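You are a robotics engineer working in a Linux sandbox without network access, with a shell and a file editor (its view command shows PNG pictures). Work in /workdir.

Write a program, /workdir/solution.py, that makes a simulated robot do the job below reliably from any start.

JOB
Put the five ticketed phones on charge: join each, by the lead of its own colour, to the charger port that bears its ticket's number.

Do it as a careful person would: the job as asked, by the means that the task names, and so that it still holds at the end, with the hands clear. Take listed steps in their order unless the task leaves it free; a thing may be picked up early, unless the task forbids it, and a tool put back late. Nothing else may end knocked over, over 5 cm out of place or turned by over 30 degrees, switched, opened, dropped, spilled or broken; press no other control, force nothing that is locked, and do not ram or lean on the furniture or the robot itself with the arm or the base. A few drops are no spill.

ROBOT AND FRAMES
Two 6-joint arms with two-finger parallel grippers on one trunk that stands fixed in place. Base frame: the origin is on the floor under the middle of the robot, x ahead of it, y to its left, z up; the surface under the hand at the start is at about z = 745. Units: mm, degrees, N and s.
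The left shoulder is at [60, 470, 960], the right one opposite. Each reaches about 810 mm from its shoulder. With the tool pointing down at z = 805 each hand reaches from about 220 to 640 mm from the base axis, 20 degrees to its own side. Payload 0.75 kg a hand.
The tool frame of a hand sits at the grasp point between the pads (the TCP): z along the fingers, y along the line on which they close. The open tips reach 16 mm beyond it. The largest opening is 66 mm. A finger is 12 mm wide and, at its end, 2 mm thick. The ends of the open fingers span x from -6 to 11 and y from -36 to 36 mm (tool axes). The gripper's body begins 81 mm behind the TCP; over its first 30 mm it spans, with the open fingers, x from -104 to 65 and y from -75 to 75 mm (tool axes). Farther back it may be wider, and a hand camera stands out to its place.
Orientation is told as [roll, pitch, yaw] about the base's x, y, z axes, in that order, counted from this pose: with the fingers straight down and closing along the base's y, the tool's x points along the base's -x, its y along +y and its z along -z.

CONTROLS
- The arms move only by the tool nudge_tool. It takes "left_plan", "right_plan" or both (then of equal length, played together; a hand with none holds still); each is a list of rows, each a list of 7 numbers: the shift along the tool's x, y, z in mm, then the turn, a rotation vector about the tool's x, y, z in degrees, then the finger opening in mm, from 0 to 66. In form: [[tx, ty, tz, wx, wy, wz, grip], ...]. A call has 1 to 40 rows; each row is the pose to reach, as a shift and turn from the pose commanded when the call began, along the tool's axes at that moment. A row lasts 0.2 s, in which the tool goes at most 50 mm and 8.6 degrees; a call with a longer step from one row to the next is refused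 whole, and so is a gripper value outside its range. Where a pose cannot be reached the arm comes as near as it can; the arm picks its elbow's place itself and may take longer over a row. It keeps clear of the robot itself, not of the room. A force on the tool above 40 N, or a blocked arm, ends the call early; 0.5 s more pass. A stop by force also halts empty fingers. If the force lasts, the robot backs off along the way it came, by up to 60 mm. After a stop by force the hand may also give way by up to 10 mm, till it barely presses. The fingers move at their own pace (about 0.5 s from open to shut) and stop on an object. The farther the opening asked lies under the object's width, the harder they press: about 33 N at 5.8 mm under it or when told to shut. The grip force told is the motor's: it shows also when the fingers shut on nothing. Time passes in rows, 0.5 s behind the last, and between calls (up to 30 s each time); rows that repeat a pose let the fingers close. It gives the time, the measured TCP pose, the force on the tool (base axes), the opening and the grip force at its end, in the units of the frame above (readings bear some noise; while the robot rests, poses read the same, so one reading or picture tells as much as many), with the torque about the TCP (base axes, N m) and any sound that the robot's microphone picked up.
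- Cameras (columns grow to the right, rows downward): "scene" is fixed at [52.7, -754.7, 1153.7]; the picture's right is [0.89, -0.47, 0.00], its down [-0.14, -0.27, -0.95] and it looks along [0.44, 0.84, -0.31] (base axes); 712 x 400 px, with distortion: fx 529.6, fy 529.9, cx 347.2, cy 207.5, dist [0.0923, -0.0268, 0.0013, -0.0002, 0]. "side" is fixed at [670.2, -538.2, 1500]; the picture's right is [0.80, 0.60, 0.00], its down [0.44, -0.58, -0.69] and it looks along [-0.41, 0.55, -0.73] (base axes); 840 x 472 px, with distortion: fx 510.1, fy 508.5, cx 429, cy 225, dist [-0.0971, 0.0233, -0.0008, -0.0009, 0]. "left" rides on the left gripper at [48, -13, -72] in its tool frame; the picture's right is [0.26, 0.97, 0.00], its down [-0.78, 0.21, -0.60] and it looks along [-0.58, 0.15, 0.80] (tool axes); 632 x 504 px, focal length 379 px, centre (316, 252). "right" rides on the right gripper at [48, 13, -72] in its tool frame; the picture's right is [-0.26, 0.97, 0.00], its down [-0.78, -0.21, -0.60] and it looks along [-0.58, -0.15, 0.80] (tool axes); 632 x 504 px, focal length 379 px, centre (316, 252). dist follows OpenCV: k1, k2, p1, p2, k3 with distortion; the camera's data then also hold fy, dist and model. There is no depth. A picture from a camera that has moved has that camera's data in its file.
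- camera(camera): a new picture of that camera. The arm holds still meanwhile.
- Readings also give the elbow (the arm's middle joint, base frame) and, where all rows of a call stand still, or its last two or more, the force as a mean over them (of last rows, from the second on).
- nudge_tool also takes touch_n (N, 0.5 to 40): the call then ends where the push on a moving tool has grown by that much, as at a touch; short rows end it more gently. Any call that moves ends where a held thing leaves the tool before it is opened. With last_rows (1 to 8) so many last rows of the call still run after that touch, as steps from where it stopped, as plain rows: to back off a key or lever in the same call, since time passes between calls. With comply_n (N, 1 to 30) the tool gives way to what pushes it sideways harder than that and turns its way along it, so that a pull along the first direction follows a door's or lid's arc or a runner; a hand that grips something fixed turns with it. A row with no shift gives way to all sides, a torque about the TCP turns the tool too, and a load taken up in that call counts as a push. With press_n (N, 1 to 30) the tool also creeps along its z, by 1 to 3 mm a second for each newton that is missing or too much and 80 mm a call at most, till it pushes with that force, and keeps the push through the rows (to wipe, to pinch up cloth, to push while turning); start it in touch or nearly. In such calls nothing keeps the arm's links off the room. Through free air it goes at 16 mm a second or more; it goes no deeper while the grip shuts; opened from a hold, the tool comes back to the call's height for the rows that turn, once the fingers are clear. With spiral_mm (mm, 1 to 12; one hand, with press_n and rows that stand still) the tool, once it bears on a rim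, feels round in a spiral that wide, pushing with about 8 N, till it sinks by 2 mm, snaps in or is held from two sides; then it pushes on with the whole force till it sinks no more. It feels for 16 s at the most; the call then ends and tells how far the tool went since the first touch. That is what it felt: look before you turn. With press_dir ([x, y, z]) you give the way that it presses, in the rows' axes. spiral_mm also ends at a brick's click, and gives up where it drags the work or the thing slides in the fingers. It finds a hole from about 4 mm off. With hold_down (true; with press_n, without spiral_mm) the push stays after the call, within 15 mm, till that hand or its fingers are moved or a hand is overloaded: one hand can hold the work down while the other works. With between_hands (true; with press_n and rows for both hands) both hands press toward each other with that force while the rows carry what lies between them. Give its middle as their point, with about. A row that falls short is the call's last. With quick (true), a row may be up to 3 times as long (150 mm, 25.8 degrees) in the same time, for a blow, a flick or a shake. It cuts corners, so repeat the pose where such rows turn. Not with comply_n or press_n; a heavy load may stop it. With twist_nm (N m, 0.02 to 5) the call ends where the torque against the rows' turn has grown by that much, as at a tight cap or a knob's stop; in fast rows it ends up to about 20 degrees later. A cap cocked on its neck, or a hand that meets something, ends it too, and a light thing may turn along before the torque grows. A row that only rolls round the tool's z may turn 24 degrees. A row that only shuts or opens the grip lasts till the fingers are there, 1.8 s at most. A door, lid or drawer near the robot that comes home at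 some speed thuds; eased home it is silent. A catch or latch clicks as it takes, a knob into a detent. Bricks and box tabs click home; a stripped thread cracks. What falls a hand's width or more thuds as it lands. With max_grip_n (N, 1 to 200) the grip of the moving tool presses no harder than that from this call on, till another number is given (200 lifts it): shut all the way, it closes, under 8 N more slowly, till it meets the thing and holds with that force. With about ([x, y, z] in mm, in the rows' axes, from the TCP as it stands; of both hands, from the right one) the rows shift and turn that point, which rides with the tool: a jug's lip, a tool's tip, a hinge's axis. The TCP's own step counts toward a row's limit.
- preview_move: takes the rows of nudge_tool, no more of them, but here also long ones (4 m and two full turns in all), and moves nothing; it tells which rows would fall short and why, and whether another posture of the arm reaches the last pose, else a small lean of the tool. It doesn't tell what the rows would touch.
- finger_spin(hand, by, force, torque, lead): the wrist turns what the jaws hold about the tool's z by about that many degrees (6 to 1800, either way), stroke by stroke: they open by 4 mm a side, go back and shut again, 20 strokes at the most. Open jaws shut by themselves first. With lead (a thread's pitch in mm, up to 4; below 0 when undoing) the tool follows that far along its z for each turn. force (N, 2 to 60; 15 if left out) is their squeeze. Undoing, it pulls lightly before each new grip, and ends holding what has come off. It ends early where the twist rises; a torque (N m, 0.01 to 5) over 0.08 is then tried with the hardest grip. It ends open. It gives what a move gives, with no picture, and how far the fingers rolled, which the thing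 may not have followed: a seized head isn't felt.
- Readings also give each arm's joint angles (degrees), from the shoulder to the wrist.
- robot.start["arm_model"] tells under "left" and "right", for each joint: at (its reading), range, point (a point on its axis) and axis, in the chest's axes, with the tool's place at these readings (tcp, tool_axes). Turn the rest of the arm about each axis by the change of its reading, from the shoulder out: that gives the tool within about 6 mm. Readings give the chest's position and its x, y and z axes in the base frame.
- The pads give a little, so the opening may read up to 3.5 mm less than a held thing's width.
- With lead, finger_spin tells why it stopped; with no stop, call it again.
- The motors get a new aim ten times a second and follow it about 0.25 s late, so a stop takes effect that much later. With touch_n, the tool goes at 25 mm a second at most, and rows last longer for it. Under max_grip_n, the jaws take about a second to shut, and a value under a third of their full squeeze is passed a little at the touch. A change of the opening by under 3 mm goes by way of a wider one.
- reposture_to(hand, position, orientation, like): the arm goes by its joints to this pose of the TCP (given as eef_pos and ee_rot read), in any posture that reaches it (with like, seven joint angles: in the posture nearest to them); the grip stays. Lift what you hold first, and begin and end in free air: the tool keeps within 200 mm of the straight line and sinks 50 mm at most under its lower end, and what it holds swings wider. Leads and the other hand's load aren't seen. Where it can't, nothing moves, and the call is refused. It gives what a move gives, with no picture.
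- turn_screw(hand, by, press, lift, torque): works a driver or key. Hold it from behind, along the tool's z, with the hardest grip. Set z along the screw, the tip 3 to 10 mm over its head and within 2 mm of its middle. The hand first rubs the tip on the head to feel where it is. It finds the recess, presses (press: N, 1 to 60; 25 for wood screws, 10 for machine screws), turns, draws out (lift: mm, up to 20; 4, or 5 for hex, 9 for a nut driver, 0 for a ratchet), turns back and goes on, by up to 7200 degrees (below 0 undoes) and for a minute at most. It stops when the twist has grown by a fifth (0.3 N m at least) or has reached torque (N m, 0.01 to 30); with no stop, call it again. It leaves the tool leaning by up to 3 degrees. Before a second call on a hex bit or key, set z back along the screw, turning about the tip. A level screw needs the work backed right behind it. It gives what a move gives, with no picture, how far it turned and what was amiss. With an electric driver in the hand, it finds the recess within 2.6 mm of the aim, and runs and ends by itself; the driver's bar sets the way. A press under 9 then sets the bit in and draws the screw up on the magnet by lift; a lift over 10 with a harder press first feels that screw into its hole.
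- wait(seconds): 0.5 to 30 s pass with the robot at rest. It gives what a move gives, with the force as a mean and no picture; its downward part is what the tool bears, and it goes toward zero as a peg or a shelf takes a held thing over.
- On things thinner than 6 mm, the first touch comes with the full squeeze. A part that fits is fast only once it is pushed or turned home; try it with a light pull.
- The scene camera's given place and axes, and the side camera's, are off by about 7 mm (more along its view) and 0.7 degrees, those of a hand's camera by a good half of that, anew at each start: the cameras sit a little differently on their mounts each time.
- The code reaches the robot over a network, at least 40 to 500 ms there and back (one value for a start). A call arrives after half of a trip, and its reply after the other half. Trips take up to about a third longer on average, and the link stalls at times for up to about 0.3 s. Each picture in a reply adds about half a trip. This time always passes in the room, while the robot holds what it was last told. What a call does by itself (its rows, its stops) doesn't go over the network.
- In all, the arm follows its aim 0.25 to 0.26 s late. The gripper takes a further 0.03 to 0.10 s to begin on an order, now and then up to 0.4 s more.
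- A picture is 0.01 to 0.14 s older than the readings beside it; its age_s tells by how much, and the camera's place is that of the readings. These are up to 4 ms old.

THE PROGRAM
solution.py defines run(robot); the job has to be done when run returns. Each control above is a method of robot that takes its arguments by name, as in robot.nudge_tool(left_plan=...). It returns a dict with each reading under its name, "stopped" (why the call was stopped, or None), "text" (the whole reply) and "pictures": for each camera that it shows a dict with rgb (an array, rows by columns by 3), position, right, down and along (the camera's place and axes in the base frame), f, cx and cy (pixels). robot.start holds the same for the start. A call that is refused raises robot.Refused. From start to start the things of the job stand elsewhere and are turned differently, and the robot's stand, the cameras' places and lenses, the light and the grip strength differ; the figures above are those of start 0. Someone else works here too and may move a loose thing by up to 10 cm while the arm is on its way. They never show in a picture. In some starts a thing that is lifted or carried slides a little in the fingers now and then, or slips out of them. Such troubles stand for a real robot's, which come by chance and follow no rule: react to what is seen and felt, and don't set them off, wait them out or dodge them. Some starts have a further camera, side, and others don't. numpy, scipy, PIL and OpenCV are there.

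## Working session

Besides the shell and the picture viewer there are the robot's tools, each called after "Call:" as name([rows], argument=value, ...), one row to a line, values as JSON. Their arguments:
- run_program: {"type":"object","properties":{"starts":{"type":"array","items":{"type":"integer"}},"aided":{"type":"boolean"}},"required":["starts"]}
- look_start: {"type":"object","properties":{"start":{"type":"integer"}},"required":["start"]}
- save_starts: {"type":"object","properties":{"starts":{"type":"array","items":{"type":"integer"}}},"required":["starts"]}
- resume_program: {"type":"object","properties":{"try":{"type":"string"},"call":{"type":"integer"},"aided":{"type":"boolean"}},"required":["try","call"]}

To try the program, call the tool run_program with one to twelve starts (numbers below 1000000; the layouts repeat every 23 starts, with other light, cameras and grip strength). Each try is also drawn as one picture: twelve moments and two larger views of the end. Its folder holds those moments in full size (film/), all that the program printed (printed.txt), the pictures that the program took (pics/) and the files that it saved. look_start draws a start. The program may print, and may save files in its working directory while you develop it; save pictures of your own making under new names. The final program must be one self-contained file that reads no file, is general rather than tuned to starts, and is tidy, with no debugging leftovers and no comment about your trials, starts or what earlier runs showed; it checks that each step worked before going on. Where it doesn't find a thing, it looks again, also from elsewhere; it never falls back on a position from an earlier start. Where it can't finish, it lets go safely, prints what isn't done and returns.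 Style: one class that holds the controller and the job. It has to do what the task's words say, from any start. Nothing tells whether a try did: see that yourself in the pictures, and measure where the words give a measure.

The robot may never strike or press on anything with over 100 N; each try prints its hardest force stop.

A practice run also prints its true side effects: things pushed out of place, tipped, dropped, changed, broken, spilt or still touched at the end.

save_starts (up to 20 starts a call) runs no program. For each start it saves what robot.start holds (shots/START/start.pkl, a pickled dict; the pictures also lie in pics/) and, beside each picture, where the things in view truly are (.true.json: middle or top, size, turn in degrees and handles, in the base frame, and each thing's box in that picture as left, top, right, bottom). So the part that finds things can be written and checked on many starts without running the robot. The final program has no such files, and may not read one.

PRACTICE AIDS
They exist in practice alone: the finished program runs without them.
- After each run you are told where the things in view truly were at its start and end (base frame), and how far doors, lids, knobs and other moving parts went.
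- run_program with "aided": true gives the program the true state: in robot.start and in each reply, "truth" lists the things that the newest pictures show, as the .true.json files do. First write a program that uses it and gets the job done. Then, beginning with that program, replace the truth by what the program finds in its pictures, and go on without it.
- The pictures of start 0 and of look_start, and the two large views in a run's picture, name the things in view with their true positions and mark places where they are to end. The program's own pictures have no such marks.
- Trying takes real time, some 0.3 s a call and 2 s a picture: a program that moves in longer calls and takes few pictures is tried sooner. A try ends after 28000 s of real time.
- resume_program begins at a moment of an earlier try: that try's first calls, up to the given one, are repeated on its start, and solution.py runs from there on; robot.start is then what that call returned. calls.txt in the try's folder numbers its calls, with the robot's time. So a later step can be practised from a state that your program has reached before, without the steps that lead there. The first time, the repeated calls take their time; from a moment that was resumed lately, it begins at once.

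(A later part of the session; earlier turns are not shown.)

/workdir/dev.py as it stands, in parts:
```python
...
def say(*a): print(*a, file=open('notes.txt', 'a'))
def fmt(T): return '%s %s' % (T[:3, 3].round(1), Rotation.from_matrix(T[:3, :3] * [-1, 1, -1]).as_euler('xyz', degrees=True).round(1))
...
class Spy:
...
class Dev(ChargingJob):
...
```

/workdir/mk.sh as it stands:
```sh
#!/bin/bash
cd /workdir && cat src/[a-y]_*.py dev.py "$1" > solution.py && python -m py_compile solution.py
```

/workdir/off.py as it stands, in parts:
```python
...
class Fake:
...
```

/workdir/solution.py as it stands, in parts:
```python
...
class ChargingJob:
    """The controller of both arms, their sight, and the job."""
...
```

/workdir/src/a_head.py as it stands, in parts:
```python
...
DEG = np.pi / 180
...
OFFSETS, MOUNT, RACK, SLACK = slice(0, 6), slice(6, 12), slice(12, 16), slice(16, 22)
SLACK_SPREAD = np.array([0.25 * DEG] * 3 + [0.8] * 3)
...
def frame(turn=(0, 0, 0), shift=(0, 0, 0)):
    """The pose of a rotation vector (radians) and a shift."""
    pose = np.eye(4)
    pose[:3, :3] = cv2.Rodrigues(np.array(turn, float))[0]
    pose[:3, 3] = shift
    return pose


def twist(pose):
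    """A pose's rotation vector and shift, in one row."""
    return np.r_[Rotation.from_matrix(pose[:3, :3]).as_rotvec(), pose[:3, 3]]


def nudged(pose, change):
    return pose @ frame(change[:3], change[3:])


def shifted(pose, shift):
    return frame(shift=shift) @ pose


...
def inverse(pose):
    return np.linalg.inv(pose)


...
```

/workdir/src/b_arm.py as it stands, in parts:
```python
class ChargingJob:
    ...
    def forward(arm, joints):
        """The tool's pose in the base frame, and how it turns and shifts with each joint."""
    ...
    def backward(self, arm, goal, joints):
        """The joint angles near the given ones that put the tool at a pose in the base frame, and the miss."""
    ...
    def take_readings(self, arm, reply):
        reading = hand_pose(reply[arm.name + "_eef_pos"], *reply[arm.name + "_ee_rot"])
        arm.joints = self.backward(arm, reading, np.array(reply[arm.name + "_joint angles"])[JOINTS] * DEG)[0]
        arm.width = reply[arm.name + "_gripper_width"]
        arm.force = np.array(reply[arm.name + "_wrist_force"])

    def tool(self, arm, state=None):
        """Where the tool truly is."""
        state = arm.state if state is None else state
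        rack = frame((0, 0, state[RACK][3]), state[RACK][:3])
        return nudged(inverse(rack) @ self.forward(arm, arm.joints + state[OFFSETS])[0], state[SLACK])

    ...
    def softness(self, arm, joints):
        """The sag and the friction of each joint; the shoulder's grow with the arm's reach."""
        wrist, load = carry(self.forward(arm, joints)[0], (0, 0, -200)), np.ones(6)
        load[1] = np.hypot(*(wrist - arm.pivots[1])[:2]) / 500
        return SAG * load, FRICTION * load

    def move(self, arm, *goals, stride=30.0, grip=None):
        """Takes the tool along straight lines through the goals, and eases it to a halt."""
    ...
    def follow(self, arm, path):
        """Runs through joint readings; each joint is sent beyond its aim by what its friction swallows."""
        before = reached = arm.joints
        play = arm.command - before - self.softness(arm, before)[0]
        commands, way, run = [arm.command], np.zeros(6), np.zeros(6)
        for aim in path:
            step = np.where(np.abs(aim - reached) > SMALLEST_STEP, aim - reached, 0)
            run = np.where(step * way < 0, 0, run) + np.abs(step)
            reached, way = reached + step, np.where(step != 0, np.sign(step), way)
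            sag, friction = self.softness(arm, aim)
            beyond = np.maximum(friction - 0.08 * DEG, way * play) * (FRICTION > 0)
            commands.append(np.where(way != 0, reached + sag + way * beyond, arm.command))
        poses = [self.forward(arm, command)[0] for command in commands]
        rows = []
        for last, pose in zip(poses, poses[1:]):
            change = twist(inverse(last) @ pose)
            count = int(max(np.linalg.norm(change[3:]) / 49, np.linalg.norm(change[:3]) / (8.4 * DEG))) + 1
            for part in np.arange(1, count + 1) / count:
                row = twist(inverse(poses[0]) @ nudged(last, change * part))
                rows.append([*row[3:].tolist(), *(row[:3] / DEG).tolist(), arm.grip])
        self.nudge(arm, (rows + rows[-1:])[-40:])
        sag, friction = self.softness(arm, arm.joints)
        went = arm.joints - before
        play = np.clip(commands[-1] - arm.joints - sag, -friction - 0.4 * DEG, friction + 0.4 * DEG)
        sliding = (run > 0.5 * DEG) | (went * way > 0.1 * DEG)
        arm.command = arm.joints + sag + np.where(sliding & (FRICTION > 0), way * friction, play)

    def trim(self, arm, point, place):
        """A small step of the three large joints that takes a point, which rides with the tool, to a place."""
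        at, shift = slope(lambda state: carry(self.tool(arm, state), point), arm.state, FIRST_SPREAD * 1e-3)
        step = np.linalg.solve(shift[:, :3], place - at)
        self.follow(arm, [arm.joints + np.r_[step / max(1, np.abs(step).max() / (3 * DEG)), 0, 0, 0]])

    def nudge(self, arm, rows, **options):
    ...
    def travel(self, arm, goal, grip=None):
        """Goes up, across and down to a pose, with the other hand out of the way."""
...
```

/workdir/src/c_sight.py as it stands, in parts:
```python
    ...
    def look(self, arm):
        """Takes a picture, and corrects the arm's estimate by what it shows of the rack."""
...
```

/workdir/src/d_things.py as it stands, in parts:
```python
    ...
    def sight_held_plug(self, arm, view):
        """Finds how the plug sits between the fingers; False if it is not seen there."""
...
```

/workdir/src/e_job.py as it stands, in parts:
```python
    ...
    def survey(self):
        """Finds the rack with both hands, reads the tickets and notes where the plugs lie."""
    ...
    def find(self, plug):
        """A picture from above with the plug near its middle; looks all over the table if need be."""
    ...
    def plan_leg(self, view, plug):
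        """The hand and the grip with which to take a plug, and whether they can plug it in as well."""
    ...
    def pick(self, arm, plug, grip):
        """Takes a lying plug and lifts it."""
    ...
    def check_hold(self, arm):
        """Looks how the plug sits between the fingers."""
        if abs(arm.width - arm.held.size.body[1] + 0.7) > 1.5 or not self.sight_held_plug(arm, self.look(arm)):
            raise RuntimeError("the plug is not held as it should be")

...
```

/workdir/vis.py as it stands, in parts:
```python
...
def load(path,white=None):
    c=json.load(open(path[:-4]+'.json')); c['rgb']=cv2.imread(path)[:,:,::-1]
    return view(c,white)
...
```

```bash
cd /workdir && ls runs/010_start2 runs/011_start2 runs/009_start2 | head -40; cat x3.py | head -60; cat fr4.py | head -50
```

```text
runs/009_start2:
calls.txt
ck0040.pkl
ck0042.pkl
ck0044.pkl
film
film.png
looks.pkl
notes.txt
pics
printed.txt
solution.py

runs/010_start2:
calls.txt
film
film.png
fr.pkl
notes.txt
pics
printed.txt
solution.py

runs/011_start2:
calls.txt
ck0049.pkl
ck0058.pkl
ck0089.pkl
ck0098.pkl
film
film.png
looks.pkl
notes.txt
pics
printed.txt
solution.py
def run(robot):
    j = resume(robot, '/workdir/runs/011_start2/ck0089.pkl'); arm = j.arms[1]; plug = arm.held; n = plug.size.nose[0]
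    arm.command = arm.joints + j.softness(arm, arm.joints)[0]
    def held():
        v = j.look(arm); ok = j.sight_held_plug(arm, v); say('held', ok, fmp(inverse(plug.in_hand)), round(plug.fit.share, 2), fmp(j.tool(arm) @ plug.in_hand), true_plug(j, plug))
    def tip(): return carry(j.tool(arm) @ plug.in_hand, (n, 0, 0)) - (0, plug.hole, 40)
    for off, spiral in (((0, 0), 0), ((1.2, 0), 0), ((0, 1.2), 0), ((0, -1.2), 0), ((2, 0), 4), ((0, 2), 4), ((0, -2), 4), ((-2.5, 2), 4)):
        say('=====', off, spiral)
        j.move(arm, frame(shift=(-n - 20, plug.hole, 40)) @ inverse(plug.in_hand), stride=4)
        j.move(arm, frame(shift=(-n - 10, plug.hole + off[0], 40 + off[1])) @ inverse(plug.in_hand), stride=4); held()
        P = carry(plug.in_hand, (n, 0, 0))
        for k in range(12):
            at = tip(); say('     tip', at)
            if at[0] > -2.5 and np.abs(at[1:] - off).max() < 0.4: break
            j.trim(arm, P, np.array([min(at[0] * 0.55 + 0.3, -1.3), plug.hole + off[0], 40 + off[1]]))
        j.trim(arm, P, np.array([1, plug.hole + off[0], 40 + off[1]])); say('     tip', tip())
        held()
        r = j.nudge(arm, [[0, 0, 0, 0, 0, 0, 0]] * 15, press_n=12, press_dir=j.tool(arm)[0, :3].tolist(), **({'spiral_mm': spiral} if spiral else {}))
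        say('PRESSED', r['time'], tip(), arm.force, r['stopped'], r['text'].split('chest axes')[1].split('\n')[1:]); held()
        for k in range(4):
            r = j.nudge(arm, [[*(-j.tool(arm)[0, :3] * d).tolist(), 0, 0, 0, 0] for d in (2, 4, 6, 6)]); say('pull', tip(), arm.force, r['text'].split('chest axes')[1].split('\n')[1:])
        arm.command = arm.joints + j.softness(arm, arm.joints)[0]
        held()
from off import *
D=180/np.pi
for st in (2,9,30):
  job=ChargingJob(Fake(st%23)); L=pickle.load(open(f'runs/010_start{st}/fr.pkl','rb')); grp=[]
  for l in L:
    if l[1]==11: grp.append([])
    elif l[1]==7: grp[-1].append(((l[5]-l[4])*D,(l[4]-l[3])*D,l[6]*D,l[0]))
  for g in grp[::2]:
    out=g[0][3][0]+' '
    for j in range(3):
      for s in (1,-1):
        out+='%-32s'%' '.join('%.2f'%e[j] for e,dq,w,_ in g if dq[j]*s>0.25 and w[j]*s>0)
    print(st,out)
```

```bash
cd /workdir && python - <<'E'
s=open('src/b_arm.py').read()
old=s[s.index("        poses = [self.forward(arm, command)[0] for command in commands]"):s.index("        sag, friction = self.softness(arm, arm.joints)\n        went")]
s=s.replace(old,"        self.send(arm, commands[1:])\n")
s=s.replace("commands, way, run = [arm.command], np.zeros(6), np.zeros(6)","commands, way, run = [arm.command], np.zeros(6), np.zeros(6)")
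new='''    def send(self, arm, commands):
        """Sends the motors through a list of aims, as rows of shifts and turns."""
        poses = [self.forward(arm, command)[0] for command in (arm.command, *commands)]
        rows = []
        for last, pose in zip(poses, poses[1:]):
            change = twist(inverse(last) @ pose)
            count = int(max(np.linalg.norm(change[3:]) / 49, np.linalg.norm(change[:3]) / (8.4 * DEG))) + 1
            for part in np.arange(1, count + 1) / count:
                row = twist(inverse(poses[0]) @ nudged(last, change * part))
                rows.append([*row[3:].tolist(), *(row[:3] / DEG).tolist(), arm.grip])
        arm.command = commands[-1]
        return self.nudge(arm, (rows + rows[-1:])[-40:])

    def trim('''
s=s.replace("    def trim(",new)
s=s.replace('''        arm.force = np.array(reply[arm.name + "_wrist_force"])
''','''        arm.force, arm.torque = np.array(reply[arm.name + "_wrist_force"]), np.array(reply[arm.name + "_torque"])
''')
open('src/b_arm.py','w').write(s)
E
cat > x4.py <<'E'
def run(robot):
    j = Dev(Spy(robot)); j.survey(); log = []
    plug = [p for p in j.plugs if p.kind == 'large' and p.lead.number == 1][0]
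    if j.robot.c in (55, 155): plug = [p for p in j.plugs if p.kind == 'large' and p.lead.number == 0][0]
    v = j.find(plug); leg = j.plan_leg(v, plug); arm = leg.arm
    j.pick(arm, plug, leg.grip); j.check_hold(arm)
    n = plug.size.nose[0]; y = 31 if arm.side > 0 else -62 - 0
    at = lambda gap: frame(shift=(-n - gap, y + 15.5, 56)) @ inverse(plug.in_hand)
    j.travel(arm, shifted(at(25), (0, 0, 10))); j.move(arm, at(10), stride=5); j.check_hold(arm); j.move(arm, at(2), stride=3); j.check_hold(arm)
    def rec(tag):
        J = j.forward(arm, arm.joints)[1]; tau = J.T @ np.r_[arm.torque * 1000, arm.force] / 1000
        log.append((tag, arm.command.copy(), arm.joints.copy(), arm.force, arm.torque, J))
        say(tag, fmt(j.tool(arm)), 'e', ((arm.command - arm.joints) / DEG).round(2).tolist(), 'tau', tau.round(2).tolist(), 'F', arm.force)
        pickle.dump(log, open('k.pkl', 'wb'))
    def step(d):
        T = shifted(j.forward(arm, arm.command)[0], d); c = j.backward(arm, T, arm.command)[0]; j.send(arm, [c, c]); rec(str(d))
    def pic():
        s = arm.state.copy(), arm.covariance.copy(); ih = plug.in_hand.copy()
        arm.covariance[SLACK, SLACK] += np.diag(SLACK_SPREAD ** 2 * 9); j.sight_held_plug(arm, j.look(arm)); arm.state, arm.covariance = s; plug.in_hand = ih
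    rec('start')
    for k in range(9):
        step((1.5, 0, 0.9))
        if k % 3 == 2: pic()
    for d in ((0, 2, 0), (0, -2, 0), (0, -2, 0), (0, 2, 0), (0, 0, 2), (0, 0, -2), (0, 0, -2), (0, 0, 2)): step(d)
    pic()
    for k in range(5): step((-3, 0, -1.8))
    pic()
    say('END')
E
./mk.sh x4.py && echo ok
```

```text
ok
```

Call:
run_program(starts=[0,2], aided=true)

```text
start 0: the program ran to its end; ended at 136 s after 69 calls; force stops 0; side effects: ch green lead a is still touched; picture: runs/014_start0/film.png
truly, at the start (base frame, mm): red lead middle [299.0, -27.0, 747.0]; large red plug middle [420.0, 20.0, 749.0], turned -80.0 degrees; small red plug middle [428.0, -31.0, 749.0], turned -80.0 degrees; yellow lead middle [336.0, -199.0, 749.0]; large yellow plug middle [461.0, -238.0, 749.0], turned -116.0 degrees; small yellow plug middle [433.0, -282.0, 749.0], turned -114.0 degrees; blue lead middle [279.0, 167.0, 748.0]; large blue plug middle [371.0, 258.0, 749.0], turned -57.0 degrees; small blue plug middle [396.0, 218.0, 749.0], turned -56.0 degrees; green lead middle [341.0, 134.0, 748.0]; large green plug middle [469.0, 158.0, 749.0], turned -86.0 degrees; small green plug middle [466.0, 106.0, 749.0], turned -94.0 degrees; purple lead middle [292.0, -162.0, 748.0]; large purple plug middle [406.0, -96.0, 749.0], turned -71.0 degrees; small purple plug middle [415.0, -140.0, 749.0], turned -71.0 degrees; yellow phone middle [600.0, 135.0, 785.0], turned -90.0 degrees
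truly, at the end (base frame, mm): red lead middle [299.0, -27.0, 747.0]; large red plug middle [420.0, 20.0, 749.0], turned -80.0 degrees; small red plug middle [428.0, -31.0, 749.0], turned -80.0 degrees; yellow lead middle [336.0, -199.0, 749.0]; large yellow plug middle [461.0, -238.0, 749.0], turned -116.0 degrees; small yellow plug middle [433.0, -282.0, 749.0], turned -114.0 degrees; blue lead middle [293.0, 152.0, 748.0]; large blue plug middle [371.0, 258.0, 749.0], turned -56.0 degrees; small blue plug middle [399.0, 216.0, 749.0], turned -39.0 degrees; green lead middle [371.0, 78.0, 757.0]; large green plug middle [505.0, 53.0, 790.0], turned -90.0 degrees; small green plug middle [468.0, 105.0, 749.0], turned -67.0 degrees; purple lead middle [292.0, -162.0, 748.0]; large purple plug middle [406.0, -96.0, 749.0], turned -71.0 degrees; small purple plug middle [415.0, -140.0, 749.0], turned -71.0 degrees; yellow phone middle [600.0, 135.0, 785.0], turned -90.0 degrees

start 2: the program ran to its end; ended at 145 s after 73 calls; force stops 0; side effects: ch purple lead a is still touched; picture: runs/014_start2/film.png
truly, at the start (base frame, mm): red lead middle [301.0, -35.0, 749.0]; large red plug middle [400.0, 25.0, 749.0], turned -77.0 degrees; small red plug middle [440.0, -19.0, 749.0], turned -80.0 degrees; yellow lead middle [359.0, -283.0, 747.0]; large yellow plug middle [483.0, -245.0, 749.0], turned -85.0 degrees; small yellow plug middle [488.0, -297.0, 749.0], turned -85.0 degrees; blue lead middle [299.0, 313.0, 747.0]; large blue plug middle [427.0, 292.0, 749.0], turned -111.0 degrees; small blue plug middle [408.0, 243.0, 749.0], turned -111.0 degrees; green lead middle [302.0, 144.0, 747.0]; large green plug middle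 [419.0, 198.0, 749.0], turned -77.0 degrees; small green plug middle [430.0, 148.0, 749.0], turned -77.0 degrees; purple lead middle [314.0, -67.0, 747.0]; large purple plug middle [443.0, -75.0, 749.0], turned -101.0 degrees; small purple plug middle [429.0, -125.0, 749.0], turned -107.0 degrees; blue phone middle [600.0, -75.0, 785.0], turned -90.0 degrees
truly, at the end (base frame, mm): red lead middle [290.0, 18.0, 747.0]; large red plug middle [403.0, 25.0, 749.0], turned -95.0 degrees; small red plug middle [427.0, -16.0, 749.0], turned -101.0 degrees; yellow lead middle [359.0, -283.0, 747.0]; large yellow plug middle [483.0, -245.0, 749.0], turned -85.0 degrees; small yellow plug middle [488.0, -297.0, 749.0], turned -85.0 degrees; blue lead middle [299.0, 313.0, 747.0]; large blue plug middle [427.0, 292.0, 749.0], turned -111.0 degrees; small blue plug middle [408.0, 243.0, 749.0], turned -111.0 degrees; green lead middle [302.0, 144.0, 747.0]; large green plug middle [419.0, 198.0, 749.0], turned -77.0 degrees; small green plug middle [430.0, 148.0, 749.0], turned -77.0 degrees; purple lead middle [360.0, 27.0, 761.0]; large purple plug middle [505.0, 105.0, 801.0], turned -90.0 degrees; small purple plug middle [430.0, -125.0, 749.0], turned -129.0 degrees; yellow phone middle [600.0, 185.0, 785.0], turned -90.0 degrees
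```

```bash
cd /workdir; tail -n +50 runs/014_start0/notes.txt | cut -c1-210; python - <<'E'
import pickle,numpy as np
np.set_printoptions(suppress=True,precision=2,linewidth=200)
for s in (0,2):
    L=pickle.load(open(f'runs/014_start{s}/k.pkl','rb'))
    e=np.array([l[1]-l[2] for l in L]); tau=np.array([l[5].T@np.r_[l[4]*1000,l[3]]/1000 for l in L])
    for j in range(6):
        A=np.c_[e[:,j],np.ones(len(e))]; c,*_=np.linalg.lstsq(A,-tau[:,j],rcond=None)
        print(s,j,'K',c,'res',np.std(A@c+tau[:,j]).round(3),'range',np.ptp(tau[:,j]).round(2), np.ptp(e[:,j])*57.3)
E
```

```text
  #36 l t79 [-86.4 151.4  62.7] [ -0.3 -32.    5. ] want [ 266 -802  418] miss [-24  28   1 -15 -58  61] F [ 0.1 -2.  -1.4] w 15.9 j5 35 
  #37 look l 12 [-0.   0.1  0. ] [ 0.2  0.1 -0. ]
 held True [-17.1  -0.3  15.9] [  0.4 -33.    0.2] 0.76 [-69.2 152.9  46.8] [-0.6  1.1  4.4] TRUE [-71.7 152.7  47. ] yaw 5.0 tilt 89
  #38 l t84 [-55.9  45.1  79.4] [  1.1 -32.6  -0.4] want [  439  1332 -3003] miss [ 45  11  17  24  41 -17] F [-0.1  2.1  0.5] w 15.9 j5 49 
  #39 l t87 [-35.   47.5  74.9] [  0.  -33.2   1. ] want [-176  260 -334] miss [-13 -39  23 -18   2  63] F [-2.9  1.9  0.7] w 15.9 j5 48 
  #40 look l 58 [-0.1 -0.1 -0. ] [ 0.4 -0.2 -0.2]
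 held True [-17.2  -0.3  15.9] [  0.1 -32.7  -0.6] 0.86 [-17.1  48.   59.3] [-0.  -0.7  1.7] TRUE [-19.7  47.1  60. ] yaw 1.0 tilt 91
  #41 l t89 [-28.1  47.   72.7] [  0.2 -33.   -0.5] want [ -84   85 -130] miss [  9 -13  23 -63  10  66] F [-1.5  3.   0.2] w 15.9 j5 47 
  #42 look l 58 [ 0.  -0.1 -0. ] [ 0.2  0.1 -0.1]
 held True [-17.1  -0.3  16. ] [ -0.2 -32.1  -0.8] 0.72 [-10.1  47.2  56.8] [ 0.3 -0.9  0.5] TRUE [-12.7  46.9  57. ] yaw -1.0 tilt 90
start [-27.4  46.7  72.5] [  0.2 -33.   -0.5] e [-0.26, -0.75, -0.56, 0.01, -0.23, -0.01] tau [-0.72, 0.34, 0.91, 0.08, 0.65, 0.04] F [-1.5  3.   0.2]
(1.5, 0, 0.9) [-26.4  46.2  72.4] [  0.2 -33.1  -0.6] e [-0.33, -0.82, -0.66, 0.18, -0.07, -0.2] tau [-0.24, 0.28, 0.98, 0.09, 0.67, 0.01] F [-2.5  2.9  0.4]
(1.5, 0, 0.9) [-25.9  46.1  72.9] [  0.1 -33.   -0.6] e [-0.37, -0.71, -0.92, 0.09, 0.08, -0.24] tau [-0.14, 0.22, 0.81, 0.15, 0.52, 0.04] F [-2.2  2.4  0.3]
(1.5, 0, 0.9) [-25.5  45.9  73.4] [  0.1 -33.1  -0.6] e [-0.5, -0.62, -1.23, 0.37, 0.22, -0.63] tau [0.21, 0.14, 0.85, 0.16, 0.53, -0.03] F [-2.8  2.3  0.6]
  #46 look l 0 [-0. -0. -0.] [-0.  0.  0.]
 held True [-17.2  -0.3  16. ] [ -0.4 -32.   -0.7] 0.74 [-7.4 46.7 57.9] [ 0.4 -1.1  0.4] TRUE [-9.7 45.9 58. ] yaw -1.0 tilt 90
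(1.5, 0, 0.9) [-25.1  45.5  73.7] [  0.1 -32.9  -0.6] e [-0.58, -0.63, -1.24, 0.15, 0.13, -0.54] tau [0.13, 0.39, 1.21, 0.25, 0.73, 0.0] F [-3.5  3.1  0.4]
(1.5, 0, 0.9) [-25.1  45.   73.8] [  0.2 -32.7  -0.7] e [-0.69, -0.67, -1.25, -0.02, -0.0, -0.45] tau [0.59, 0.84, 1.7, 0.51, 0.9, 0.08] F [-5.   3.3 -0.1]
(1.5, 0, 0.9) [-24.7  43.8  73.3] [  0.4 -32.4  -0.7] e [-0.82, -0.97, -0.83, -0.37, -0.37, -0.26] tau [1.55, 0.49, 2.0, 0.7, 1.16, 0.03] F [-7.9  4.   1.1]
  #50 look l 0 [ 0. -0.  0.] [ 0. -0.  0.]
 held True [-17.1  -0.3  15.9] [ -0.2 -32.   -0.3] 0.77 [-7.1 44.  57.8] [ 0.4 -0.4 -0.1] TRUE [-8.7 43.9 58. ] yaw -1.0 tilt 90
(1.5, 0, 0.9) [-24.7  43.   73.2] [  0.5 -32.4  -1.1] e [-0.97, -0.93, -1.12, -0.24, -0.13, -0.24] tau [0.81, 0.46, 1.58, 0.5, 0.96, 0.06] F [-5.6  3.4  0.7]
(1.5, 0, 0.9) [-24.7  42.6  73.3] [  0.5 -32.3  -1.2] e [-1.08, -0.86, -1.38, -0.26, -0.03, -0.32] tau [1.21, 1.26, 2.24, 0.74, 1.11, 0.06] F [-6.8  3.7 -0.4]
(1.5, 0, 0.9) [-24.6  41.3  73.3] [  0.5 -32.   -0.9] e [-1.24, -1.11, -0.95, -0.6, -0.53, -0.4] tau [1.41, 0.76, 2.63, 0.79, 1.6, 0.04] F [-9.4  5.8  1.2]
  #54 look l 0 [-0. -0.  0.] [0. 0. 0.]
 held True [-17.2  -0.2  16.1] [ -0.5 -31.6  -0.4] 0.77 [-7.  41.7 57.7] [ 0.8 -0.3 -0.1] TRUE [-8.7 40.9 58. ] yaw -1.0 tilt 89
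(0, 2, 0) [-24.6  40.2  72.8] [  0.3 -32.1  -1. ] e [-1.41, -1.51, -0.31, -0.68, -0.54, -0.3] tau [3.05, -0.5, 0.25, 0.72, 0.09, 0.08] F [-5.8 -1.6  1.5]
(0, -2, 0) [-24.7  39.8  72.4] [  0.2 -32.1  -1.1] e [-1.27, -1.18, -1.03, -0.6, -0.0, -0.33] tau [1.98, 1.07, 1.89, 0.85, 0.83, 0.06] F [-7.   2.2 -0.3]
(0, -2, 0) [-24.6  39.7  73. ] [  0.4 -32.   -1. ] e [-1.18, -0.98, -1.26, -0.6, -0.21, -0.34] tau [1.64, 1.69, 2.57, 0.88, 1.16, 0.04] F [-7.7  3.7 -1. ]
(0, 2, 0) [-24.6  39.6  73.1] [  0.5 -32.   -1.2] e [-1.32, -1.32, -0.57, -0.73, -0.55, -0.06] tau [1.94, 1.28, 2.04, 0.83, 0.9, 0.03] F [-7.   2.3 -0.6]
(0, 0, 2) [-24.6  39.6  73.2] [  0.7 -32.   -1.4] e [-1.34, -1.54, -0.54, -0.57, -0.49, -0.09] tau [2.07, 0.97, 1.72, 0.8, 0.72, 0.03] F [-6.7  1.8 -0.3]
(0, 0, -2) [-24.6  39.5  73.2] [  0.6 -32.   -1.4] e [-1.32, -1.32, -0.55, -0.73, -0.56, 0.12] tau [2.44, 0.98, 1.74, 0.88, 0.75, 0.03] F [-7.2  1.3 -0.2]
(0, 0, -2) [-24.6  39.2  73.2] [  0.6 -32.   -1.4] e [-1.34, -1.19, -0.39, -0.87, -0.82, 0.32] tau [2.21, 0.46, 1.5, 0.77, 0.79, 0.05] F [-7.1  1.7  0.7]
(0, 0, 2) [-24.7  39.   73.1] [  0.6 -32.   -1.4] e [-1.36, -1.41, -0.41, -0.75, -0.63, 0.12] tau [1.56, 0.62, 1.33, 0.63, 0.67, 0.02] F [-5.3  1.5  0.2]
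  #63 look l 0 [-0. -0.  0.] [-0.  0.  0.]
 held True [-16.8  -0.3  15.8] [ -0.2 -31.9  -0.7] 0.72 [-7.5 39.4 57.4] [ 0.6 -0.1 -0.3] TRUE [-9.7 38.9 58. ] yaw -1.0 tilt 89
(-3, 0, -1.8) [-24.8  38.7  72.8] [  0.4 -32.1  -1.3] e [-1.13, -1.61, 0.27, -1.01, -0.72, 0.6] tau [1.63, -0.23, 0.49, 0.49, 0.34, 0.04] F [-4.2  0.2  1.2]
(-3, 0, -1.8) [-24.8  39.8  69.9] [  0.4 -32.5  -1.5] e [-0.91, -1.86, 0.35, -0.52, -0.3, 0.55] tau [1.73, -0.39, -0.55, 0.28, -0.49, 0.01] F [-1.1 -2.9  0.3]
(-3, 0, -1.8) [-25.   41.1  68.2] [  0.5 -32.6  -1.5] e [-0.64, -2.04, 0.69, -0.5, -0.33, 0.82] tau [0.8, 0.4, -0.26, 0.12, -0.44, -0.01] F [ 0.6 -2.4 -1.2]
(-3, 0, -1.8) [-25.3  44.4  64.7] [  0.8 -32.6  -1.3] e [-0.29, -2.26, 0.74, -0.31, -0.4, 0.74] tau [0.65, 0.34, -0.57, 0.04, -0.63, -0.03] F [ 1.8 -3.2 -1.4]
(-3, 0, -1.8) [-27.1  47.8  59.9] [  1.2 -32.4  -1.1] e [-0.03, -2.47, 0.57, -0.25, -0.4, 0.6] tau [0.1, -0.24, -0.89, -0.16, -0.55, -0.04] F [ 2.5 -2.6 -0.4]
  #69 look l 0 [-0. -0. -0.] [0. 0. 0.]
 held True [-16.7  -0.2  15.5] [ -0.4 -32.6  -0.7] 0.77 [-9.9 48.3 44.7] [1.2 0.1 0.3] TRUE [-11.6  48.   45. ] yaw 0.0 tilt 90
END
0 0 K [114.33   0.61] res 0.421 range 3.77 1.3852567346407945
0 1 K [-20.98  -0.96] res 0.51 range 2.19 1.851474118387066
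0 2 K [71.02 -0.46] res 0.574 range 3.52 2.121970486034033
0 3 K [32.5  -0.26] res 0.25 range 1.04 1.3821024027693953
0 4 K [-12.29  -0.63] res 0.577 range 2.23 1.0398993603586053
0 5 K [ 1.89 -0.03] res 0.03 range 0.13 1.4495030684287686
2 0 K [75.7   0.18] res 0.36 range 2.33 1.3665678558884102
2 1 K [-99.82  -3.52] res 0.401 range 1.89 0.9929882907001302
2 2 K [175.23   1.24] res 0.683 range 4.48 1.5773583038665882
2 3 K [59.75  0.22] res 0.212 range 1.09 1.0610703307668539
2 4 K [85.71 -0.39] res 0.444 range 1.95 1.1258052901064497
2 5 K [ 2.15 -0.02] res 0.021 range 0.1 0.9913296776468482
```

```bash
cd /workdir && python - <<'E'
import pickle,numpy as np
np.set_printoptions(suppress=True,precision=2,linewidth=200)
for s in (2,):
    L=pickle.load(open(f'runs/014_start{s}/k.pkl','rb'))
    for l in L: print('%-14s'%l[0],(l[1]-L[0][1])*57.3,(l[2]-L[0][2])*57.3,l[5].T@np.r_[l[4]*1000,l[3]]/1000,l[3],l[4])
    print(L[0][2]*57.3)
E
grep -E "held|^\(|start" runs/014_start2/notes.txt | cut -c1-150 | tail -32 | cut -d'e' -f1,2 | cut -c1-140 | head -0; python - <<'E'
import pickle
s=pickle.load(open('/workdir/shots/0/start.pkl','rb'))
print(s['arm_model']['left']); print(s['text'][:1500])
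E
```

```text
start          [0. 0. 0. 0. 0. 0.] [0. 0. 0. 0. 0. 0.] [-0.47  0.38 -0.68 -0.13 -0.41  0.05] [ 3.3 -1.7 -1.6] [-0.01  0.01  0.05]
(1.5, 0, 0.9)  [-0.13  0.07 -0.35  0.26  0.14 -0.41] [-0.08 -0.01  0.01  0.07  0.04 -0.12] [-0.11  0.54 -0.01  0.   -0.13  0.02] [ 1.1 -0.7 -1.3] [ 0.01 -0.01  0.03]
(1.5, 0, 0.9)  [-0.26  0.15 -0.69  0.51  0.28 -0.83] [-0.36 -0.01  0.02  0.25 -0.   -0.48] [-0.08  0.55  0.15  0.06 -0.08  0.02] [ 0.6 -0.3 -1.2] [-0.04  0.01  0.  ]
(1.5, 0, 0.9)  [-0.38  0.23 -1.04  0.76  0.42 -1.24] [-0.39  0.   -0.37  0.71  0.34 -1.1 ] [ 0.22  0.73  0.43  0.09  0.   -0.03] [-0.3 -0.2 -1.3] [ 0.01 -0.02 -0.03]
(1.5, 0, 0.9)  [-0.51  0.31 -1.4   1.02  0.57 -1.65] [-0.41 -0.07 -0.52  0.9   0.46 -1.27] [0.16 0.73 0.8  0.19 0.25 0.01] [-1.4  0.7 -0.9] [0.01 0.01 0.02]
(1.5, 0, 0.9)  [-0.64  0.39 -1.75  1.27  0.71 -2.06] [-0.43 -0.12 -0.69  1.25  0.6  -1.55] [0.52 1.54 2.16 0.51 0.75 0.  ] [-4.6  2.5 -1.4] [-0.02  0.07 -0.01]
(1.5, 0, 0.9)  [-0.76  0.47 -2.11  1.52  0.86 -2.46] [-0.38 -0.08 -1.1   1.78  1.06 -2.06] [0.28 1.41 2.11 0.46 0.79 0.01] [-4.4  2.9 -1.2] [-0.04  0.04 -0.01]
(1.5, 0, 0.9)  [-0.89  0.55 -2.47  1.77  1.01 -2.87] [-0.36 -0.11 -1.26  2.14  1.09 -2.46] [0.92 1.62 2.56 0.65 0.91 0.  ] [-6.2  2.9 -1.2] [-0.02  0.07 -0.01]
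(1.5, 0, 0.9)  [-1.01  0.64 -2.84  2.02  1.16 -3.27] [-0.35 -0.06 -1.51  2.44  1.28 -2.77] [1.51 1.7  2.97 0.84 1.03 0.01] [-8.1  3.1 -1. ] [-0.04  0.08 -0.01]
(1.5, 0, 0.9)  [-1.14  0.73 -3.21  2.26  1.32 -3.68] [-0.32 -0.1  -1.69  2.58  1.52 -3.01] [1.36 1.78 3.17 0.9  1.19 0.07] [-8.5  3.6 -1. ] [-0.04  0.08  0.06]
(0, 2, 0)      [-1.3   0.48 -2.74  2.15  1.06 -3.64] [-0.28 -0.04 -1.95  2.88  1.67 -3.37] [1.53 1.85 2.56 0.8  0.83 0.  ] [-6.5  1.7 -1.6] [0.04 0.17 0.03]
(0, -2, 0)     [-1.14  0.73 -3.2   2.26  1.31 -3.67] [-0.26 -0.02 -2.    2.91  1.7  -3.39] [1.51 2.   3.52 0.93 1.35 0.02] [-9.3  4.  -1.1] [0.02 0.09 0.03]
(0, -2, 0)     [-0.97  0.97 -3.67  2.37  1.57 -3.71] [-0.19 -0.02 -2.09  2.8   1.79 -3.28] [1.5  2.04 3.53 0.96 1.32 0.02] [-9.2  4.  -1.2] [-0.02  0.13  0.01]
(0, 2, 0)      [-1.14  0.72 -3.2   2.26  1.31 -3.67] [-0.18 -0.01 -2.11  2.81  1.8  -3.28] [1.08 1.12 2.72 0.76 1.22 0.07] [-7.9  3.7  0.2] [0.03 0.11 0.1 ]
(0, 0, 2)      [-1.14  0.52 -3.26  2.45  1.52 -3.92] [-0.15  0.03 -2.2   2.79  1.95 -3.27] [1.09 1.85 3.25 0.86 1.31 0.05] [-8.2  4.  -1. ] [0.01 0.13 0.06]
(0, 0, -2)     [-1.14  0.72 -3.19  2.26  1.31 -3.67] [-0.15  0.03 -2.2   2.79  1.95 -3.27] [1.55 1.19 2.85 0.83 1.2  0.02] [-8.7  3.4  0.2] [0.04 0.13 0.05]
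(0, 0, -2)     [-1.14  0.92 -3.14  2.07  1.11 -3.42] [-0.15  0.03 -2.2   2.79  1.95 -3.27] [1.7  1.26 2.85 0.87 1.19 0.02] [-8.7  3.   0.1] [0.08 0.18 0.07]
(0, 0, 2)      [-1.14  0.72 -3.19  2.26  1.31 -3.67] [-0.16  0.04 -2.22  2.8   1.95 -3.29] [1.44 0.56 2.52 0.77 1.19 0.05] [-8.7  3.6  1.3] [0.02 0.12 0.07]
(-3, 0, -1.8)  [-0.89  0.54 -2.46  1.77  1.   -2.87] [-0.16  0.01 -2.04  2.57  1.72 -2.89] [1.87 1.01 1.99 0.76 0.69 0.03] [-6.7  1.  -0.2] [0.07 0.15 0.08]
(-3, 0, -1.8)  [-0.64  0.37 -1.73  1.26  0.7  -2.05] [-0.14 -0.02 -1.26  1.43  0.57 -1.97] [ 0.97  0.28  0.06  0.22 -0.16  0.02] [-0.9 -1.6 -0.5] [0.05 0.06 0.06]
(-3, 0, -1.8)  [-0.38  0.21 -1.02  0.76  0.4  -1.23] [-0.18 -0.02 -0.78  0.74  0.18 -1.39] [ 0.24  0.25 -0.36 -0.02 -0.3  -0.01] [ 1.3 -1.6 -0.9] [0.03 0.02 0.01]
(-3, 0, -1.8)  [-0.13  0.06 -0.31  0.25  0.12 -0.4 ] [-0.22 -0.09 -0.14  0.37 -0.06 -0.73] [ 0.12  0.15 -0.96 -0.13 -0.6   0.  ] [ 3.1 -2.8 -1.3] [0.03 0.02 0.02]
(-3, 0, -1.8)  [ 0.13 -0.09  0.38 -0.27 -0.16  0.43] [-0.21 -0.21  0.48 -0.28 -0.26  0.15] [ 0.71  0.22 -0.65  0.03 -0.51  0.  ] [ 1.5 -2.9 -1.1] [0.06 0.04 0.04]
[ 46.77  39.93  84.95 -39.55  38.18  79.01]
{'at': [53.32, 23.8, 0.0, 70.64, 0.08, 86.88, 52.99], 'range': [[-175.0, 175.0], [-104.0, 70.0], [0.0, 0.0], [2.0, 178.0], [-175.0, 175.0], [-105.0, 126.0], [-175.0, 175.0]], 'point': [[60.0, 470.0, -48.1], [60.0, 470.0, 0.0], [60.0, 470.0, 0.0], [164.9, 329.2, 250.4], [284.0, 169.3, 234.9], [343.6, 89.3, 227.2], [342.0, 91.2, 122.5]], 'axis': [[0.0, 0.0, -1.0], [0.8019, 0.5974, 0.0], [0.0, 0.0, 0.0], [0.8019, 0.5974, 0.0], [-0.5956, 0.7995, 0.0775], [0.8019, 0.5975, -0.0013], [0.0149, -0.0178, 0.9997]], 'slides': [False, False, False, False, False, False, False], 'tcp': [340.7, 92.9, 27.5], 'tool_axes': [[-0.9999, 0.0047, 0.0142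], [0.005, 0.9998, 0.0177], [-0.0141, 0.0178, -0.9997]]}
time: 0.0
left_eef_pos: [340.6, 92.9, 987.5]
left_ee_rot: [1.0, 0.8, -0.3]
left_wrist_force: [-0.7, 0.2, -0.2]
left_torque: [0.01, -0.01, -0.03]
left_gripper_width: 66.0
left_grip_force: 0.1
left_joint angles: [53.3, 23.8, 0.0, 70.6, 0.1, 86.9, 53.0]
left_elbow: [165.1, 327.0, 1210.7]
right_eef_pos: [303.4, -181.3, 1095.5]
right_ee_rot: [-0.9, 0.7, 0.3]
right_wrist_force: [-0.5, 0.1, -0.1]
right_torque: [-0.01, 0.0, -0.02]
right_gripper_width: 66.1
right_grip_force: 0.0
right_joint angles: [49.9, 4.8, 0.0, 77.3, 0.0, 99.1, 49.5]
right_elbow: [112.9, -404.6, 1252.7]
chest position: [0.2, 0.0, 960.1]
chest axes: [[1.0, -0.0002, 0.0], [0.0002, 1.0, 0.0], [0.0, 0.0, 1.0]]
```

```bash
cd /workdir && cat > fr5.py <<'E'
from off import *
D=180/np.pi
for st in (2,9,30):
  job=ChargingJob(Fake(st%23)); L=pickle.load(open(f'runs/010_start{st}/fr.pkl','rb'))
  print(len(L),[type(x).__name__ for x in L[0]], set(l[1] for l in L))
  for a in job.arms:
    R=[];E=[];P=[]
    for l in L:
        if l[0]!=a.name: continue
        A=job.forward(a,l[5])[0];B=job.forward(a,l[4])[0]
        R.append(twist(A@inverse(B))[:3]*D); E.append((l[5]-l[4])*D); P.append(A[:3,3]-B[:3,3])
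    R,E,P=map(np.array,(R,E,P))
    print(st,a.name,'rot err',R.mean(0),R.std(0),'joint',E.mean(0),E.std(0),'pos',P.mean(0),P.std(0))
    print('   step diffs rot',np.diff(R,axis=0).std(0),'joint',np.diff(E,axis=0).std(0))
E
python fr5.py; cat runs/010_start2/solution.py | tail -32
```

```text
104 ['str', 'int', 'float', 'ndarray', 'ndarray', 'ndarray', 'ndarray', 'ndarray'] {11, 20, 5, 7}
2 left rot err [-0.89 -1.15 -0.05] [0.35 0.41 0.27] joint [-0.01 -0.89 -0.52 -0.3  -0.    0.18] [0.31 0.58 0.54 0.5  0.24 0.62] pos [ 4.14 -3.27 10.28] [2.12 2.63 4.26]
   step diffs rot [0.41 0.54 0.36] joint [0.43 0.77 0.76 0.51 0.31 0.68]
2 right rot err [ 1.24 -1.11  0.07] [0.36 0.31 0.19] joint [-0.04 -1.1  -0.47 -0.19 -0.08  0.04] [0.34 0.69 0.47 0.36 0.22 0.53] pos [ 3.72  3.83 12.38] [2.   2.39 3.98]
   step diffs rot [0.42 0.41 0.26] joint [0.49 1.03 0.68 0.5  0.3  0.77]
104 ['str', 'int', 'float', 'ndarray', 'ndarray', 'ndarray', 'ndarray', 'ndarray'] {11, 20, 5, 7}
9 left rot err [-0.99 -1.22 -0.08] [0.34 0.4  0.39] joint [-0.02 -0.98 -0.39 -0.39 -0.14  0.28] [0.36 0.61 0.45 0.35 0.23 0.5 ] pos [ 3.98 -3.23 10.57] [1.88 2.8  4.48]
   step diffs rot [0.37 0.53 0.55] joint [0.51 0.8  0.63 0.43 0.31 0.66]
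9 right rot err [ 1.24 -1.1   0.07] [0.37 0.27 0.19] joint [-0.04 -1.09 -0.49 -0.16 -0.07  0.03] [0.3  0.72 0.47 0.36 0.24 0.5 ] pos [ 3.7   3.9  12.38] [1.77 2.18 4.25]
   step diffs rot [0.43 0.39 0.21] joint [0.44 1.04 0.67 0.54 0.26 0.75]
104 ['str', 'int', 'float', 'ndarray', 'ndarray', 'ndarray', 'ndarray', 'ndarray'] {11, 20, 5, 7}
30 left rot err [-0.93 -1.15 -0.05] [0.37 0.38 0.35] joint [ 0.01 -0.88 -0.55 -0.22 -0.01  0.14] [0.33 0.56 0.56 0.38 0.28 0.52] pos [ 4.11 -3.53 10.39] [2.23 2.86 4.18]
   step diffs rot [0.35 0.49 0.54] joint [0.49 0.75 0.81 0.52 0.37 0.74]
30 right rot err [ 1.19 -1.13  0.01] [0.36 0.3  0.19] joint [ 0.   -1.06 -0.54 -0.23  0.03  0.13] [0.3  0.74 0.49 0.29 0.22 0.45] pos [ 3.66  3.97 12.4 ] [1.88 2.18 4.27]
   step diffs rot [0.41 0.41 0.26] joint [0.42 1.09 0.71 0.45 0.23 0.65]
        r = super().follow(arm, path, options)
        say('  #%d %s t%.0f' % (s.robot.n, arm.name[0], r['time']), fmt(s.tool(arm)), 'dq', ((arm.joints - path[-1]) / DEG * 10).round().astype(int), 'F', arm.force, 'w', arm.width, r['stopped'] or '')
        return r
    def sight_rack(s, arm, view):
        a = s.tool(arm); view.n = s.robot.n
        pickle.dump((s.robot.n, {k: v for k, v in arm.__dict__.items() if k != 'held'}, set(s.taken), arm.held and (arm.held.lead.hue, arm.held.kind, arm.held.hole, getattr(arm.held, 'in_hand', None))), open('looks.pkl', 'ab'))
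        n = super().sight_rack(arm, view); d = twist(inverse(a) @ s.tool(arm))
        say('  #%d look %s' % (s.robot.n, arm.name[0]), n, (d[:3] / DEG).round(1), d[3:].round(1)); return n
def resume(robot, path):
    j = Dev.__new__(Dev); n, d = pickle.load(open(path, 'rb')); j.__dict__.update(d); j.robot = Spy(robot); j.robot.n = n; return j
VIEWS_SAVED = 0
def run(robot):
    j = Dev(Spy(robot)); rng = np.random.default_rng(1); log = []
    for arm in j.arms:
        j.park(j.arms[arm is j.arms[0]]); arm.parked = False
        r = j.robot.reposture_to(hand=arm.name, position=[380, 200 * arm.side, 900], orientation=[0, -20, 0]); j.take_readings(arm, r)
        cmd = hand_pose([380, 200 * arm.side, 900], 0, -20, 0); say(r['text'][:300])
        def go(goal, parts):
            nonlocal cmd
            ch = twist(inverse(cmd) @ goal); q0 = arm.joints
            rows = [[*(ch[3:] * p).tolist(), *(ch[:3] * p / DEG).tolist(), 66.] for p in parts]
            qa = j.backward(arm, nudged(cmd, ch * 0.9), arm.joints)[0]
            r = j.nudge(arm, rows); cmd = goal; qc = j.backward(arm, cmd, arm.joints)[0]
            log.append((arm.name, len(parts), r['time'], q0, arm.joints, qc, qc - qa, arm.force)); pickle.dump(log, open('fr.pkl', 'wb'))
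        for k in range(5):
            P = np.array([rng.uniform(400, 490), rng.uniform(30, 330) * arm.side, rng.uniform(830, 850)])
            go(hand_pose(P + [-30, 0, 50], 0, -33, 0), np.linspace(0, 1, 12)[1:])
            go(hand_pose(P, 0, -33, 0), [0.3, 0.55, 0.75, 0.88, 0.96, 1, 1])
            for d, w in (([0, 0, 20], [3, 0, 3]), ([0, 0, -20], [-3, 0, -3]), ([20, 0, 0], [0, 3, 0]), ([-20, 0, 0], [0, -3, 0]), ([-10, 20, 0], [0, 0, 0]), ([10, -20, 0], [0, 0, 0])):
                go(frame(shift=cmd[:3, 3] + d) @ frame(np.array(w) * DEG) @ frame(shift=-cmd[:3, 3]) @ cmd, [0.25, 0.5, 0.7, 0.85, 0.95, 1, 1])
                if k == 1:
                    go(cmd, [1] * 5); go(cmd, [1] * 20)
```

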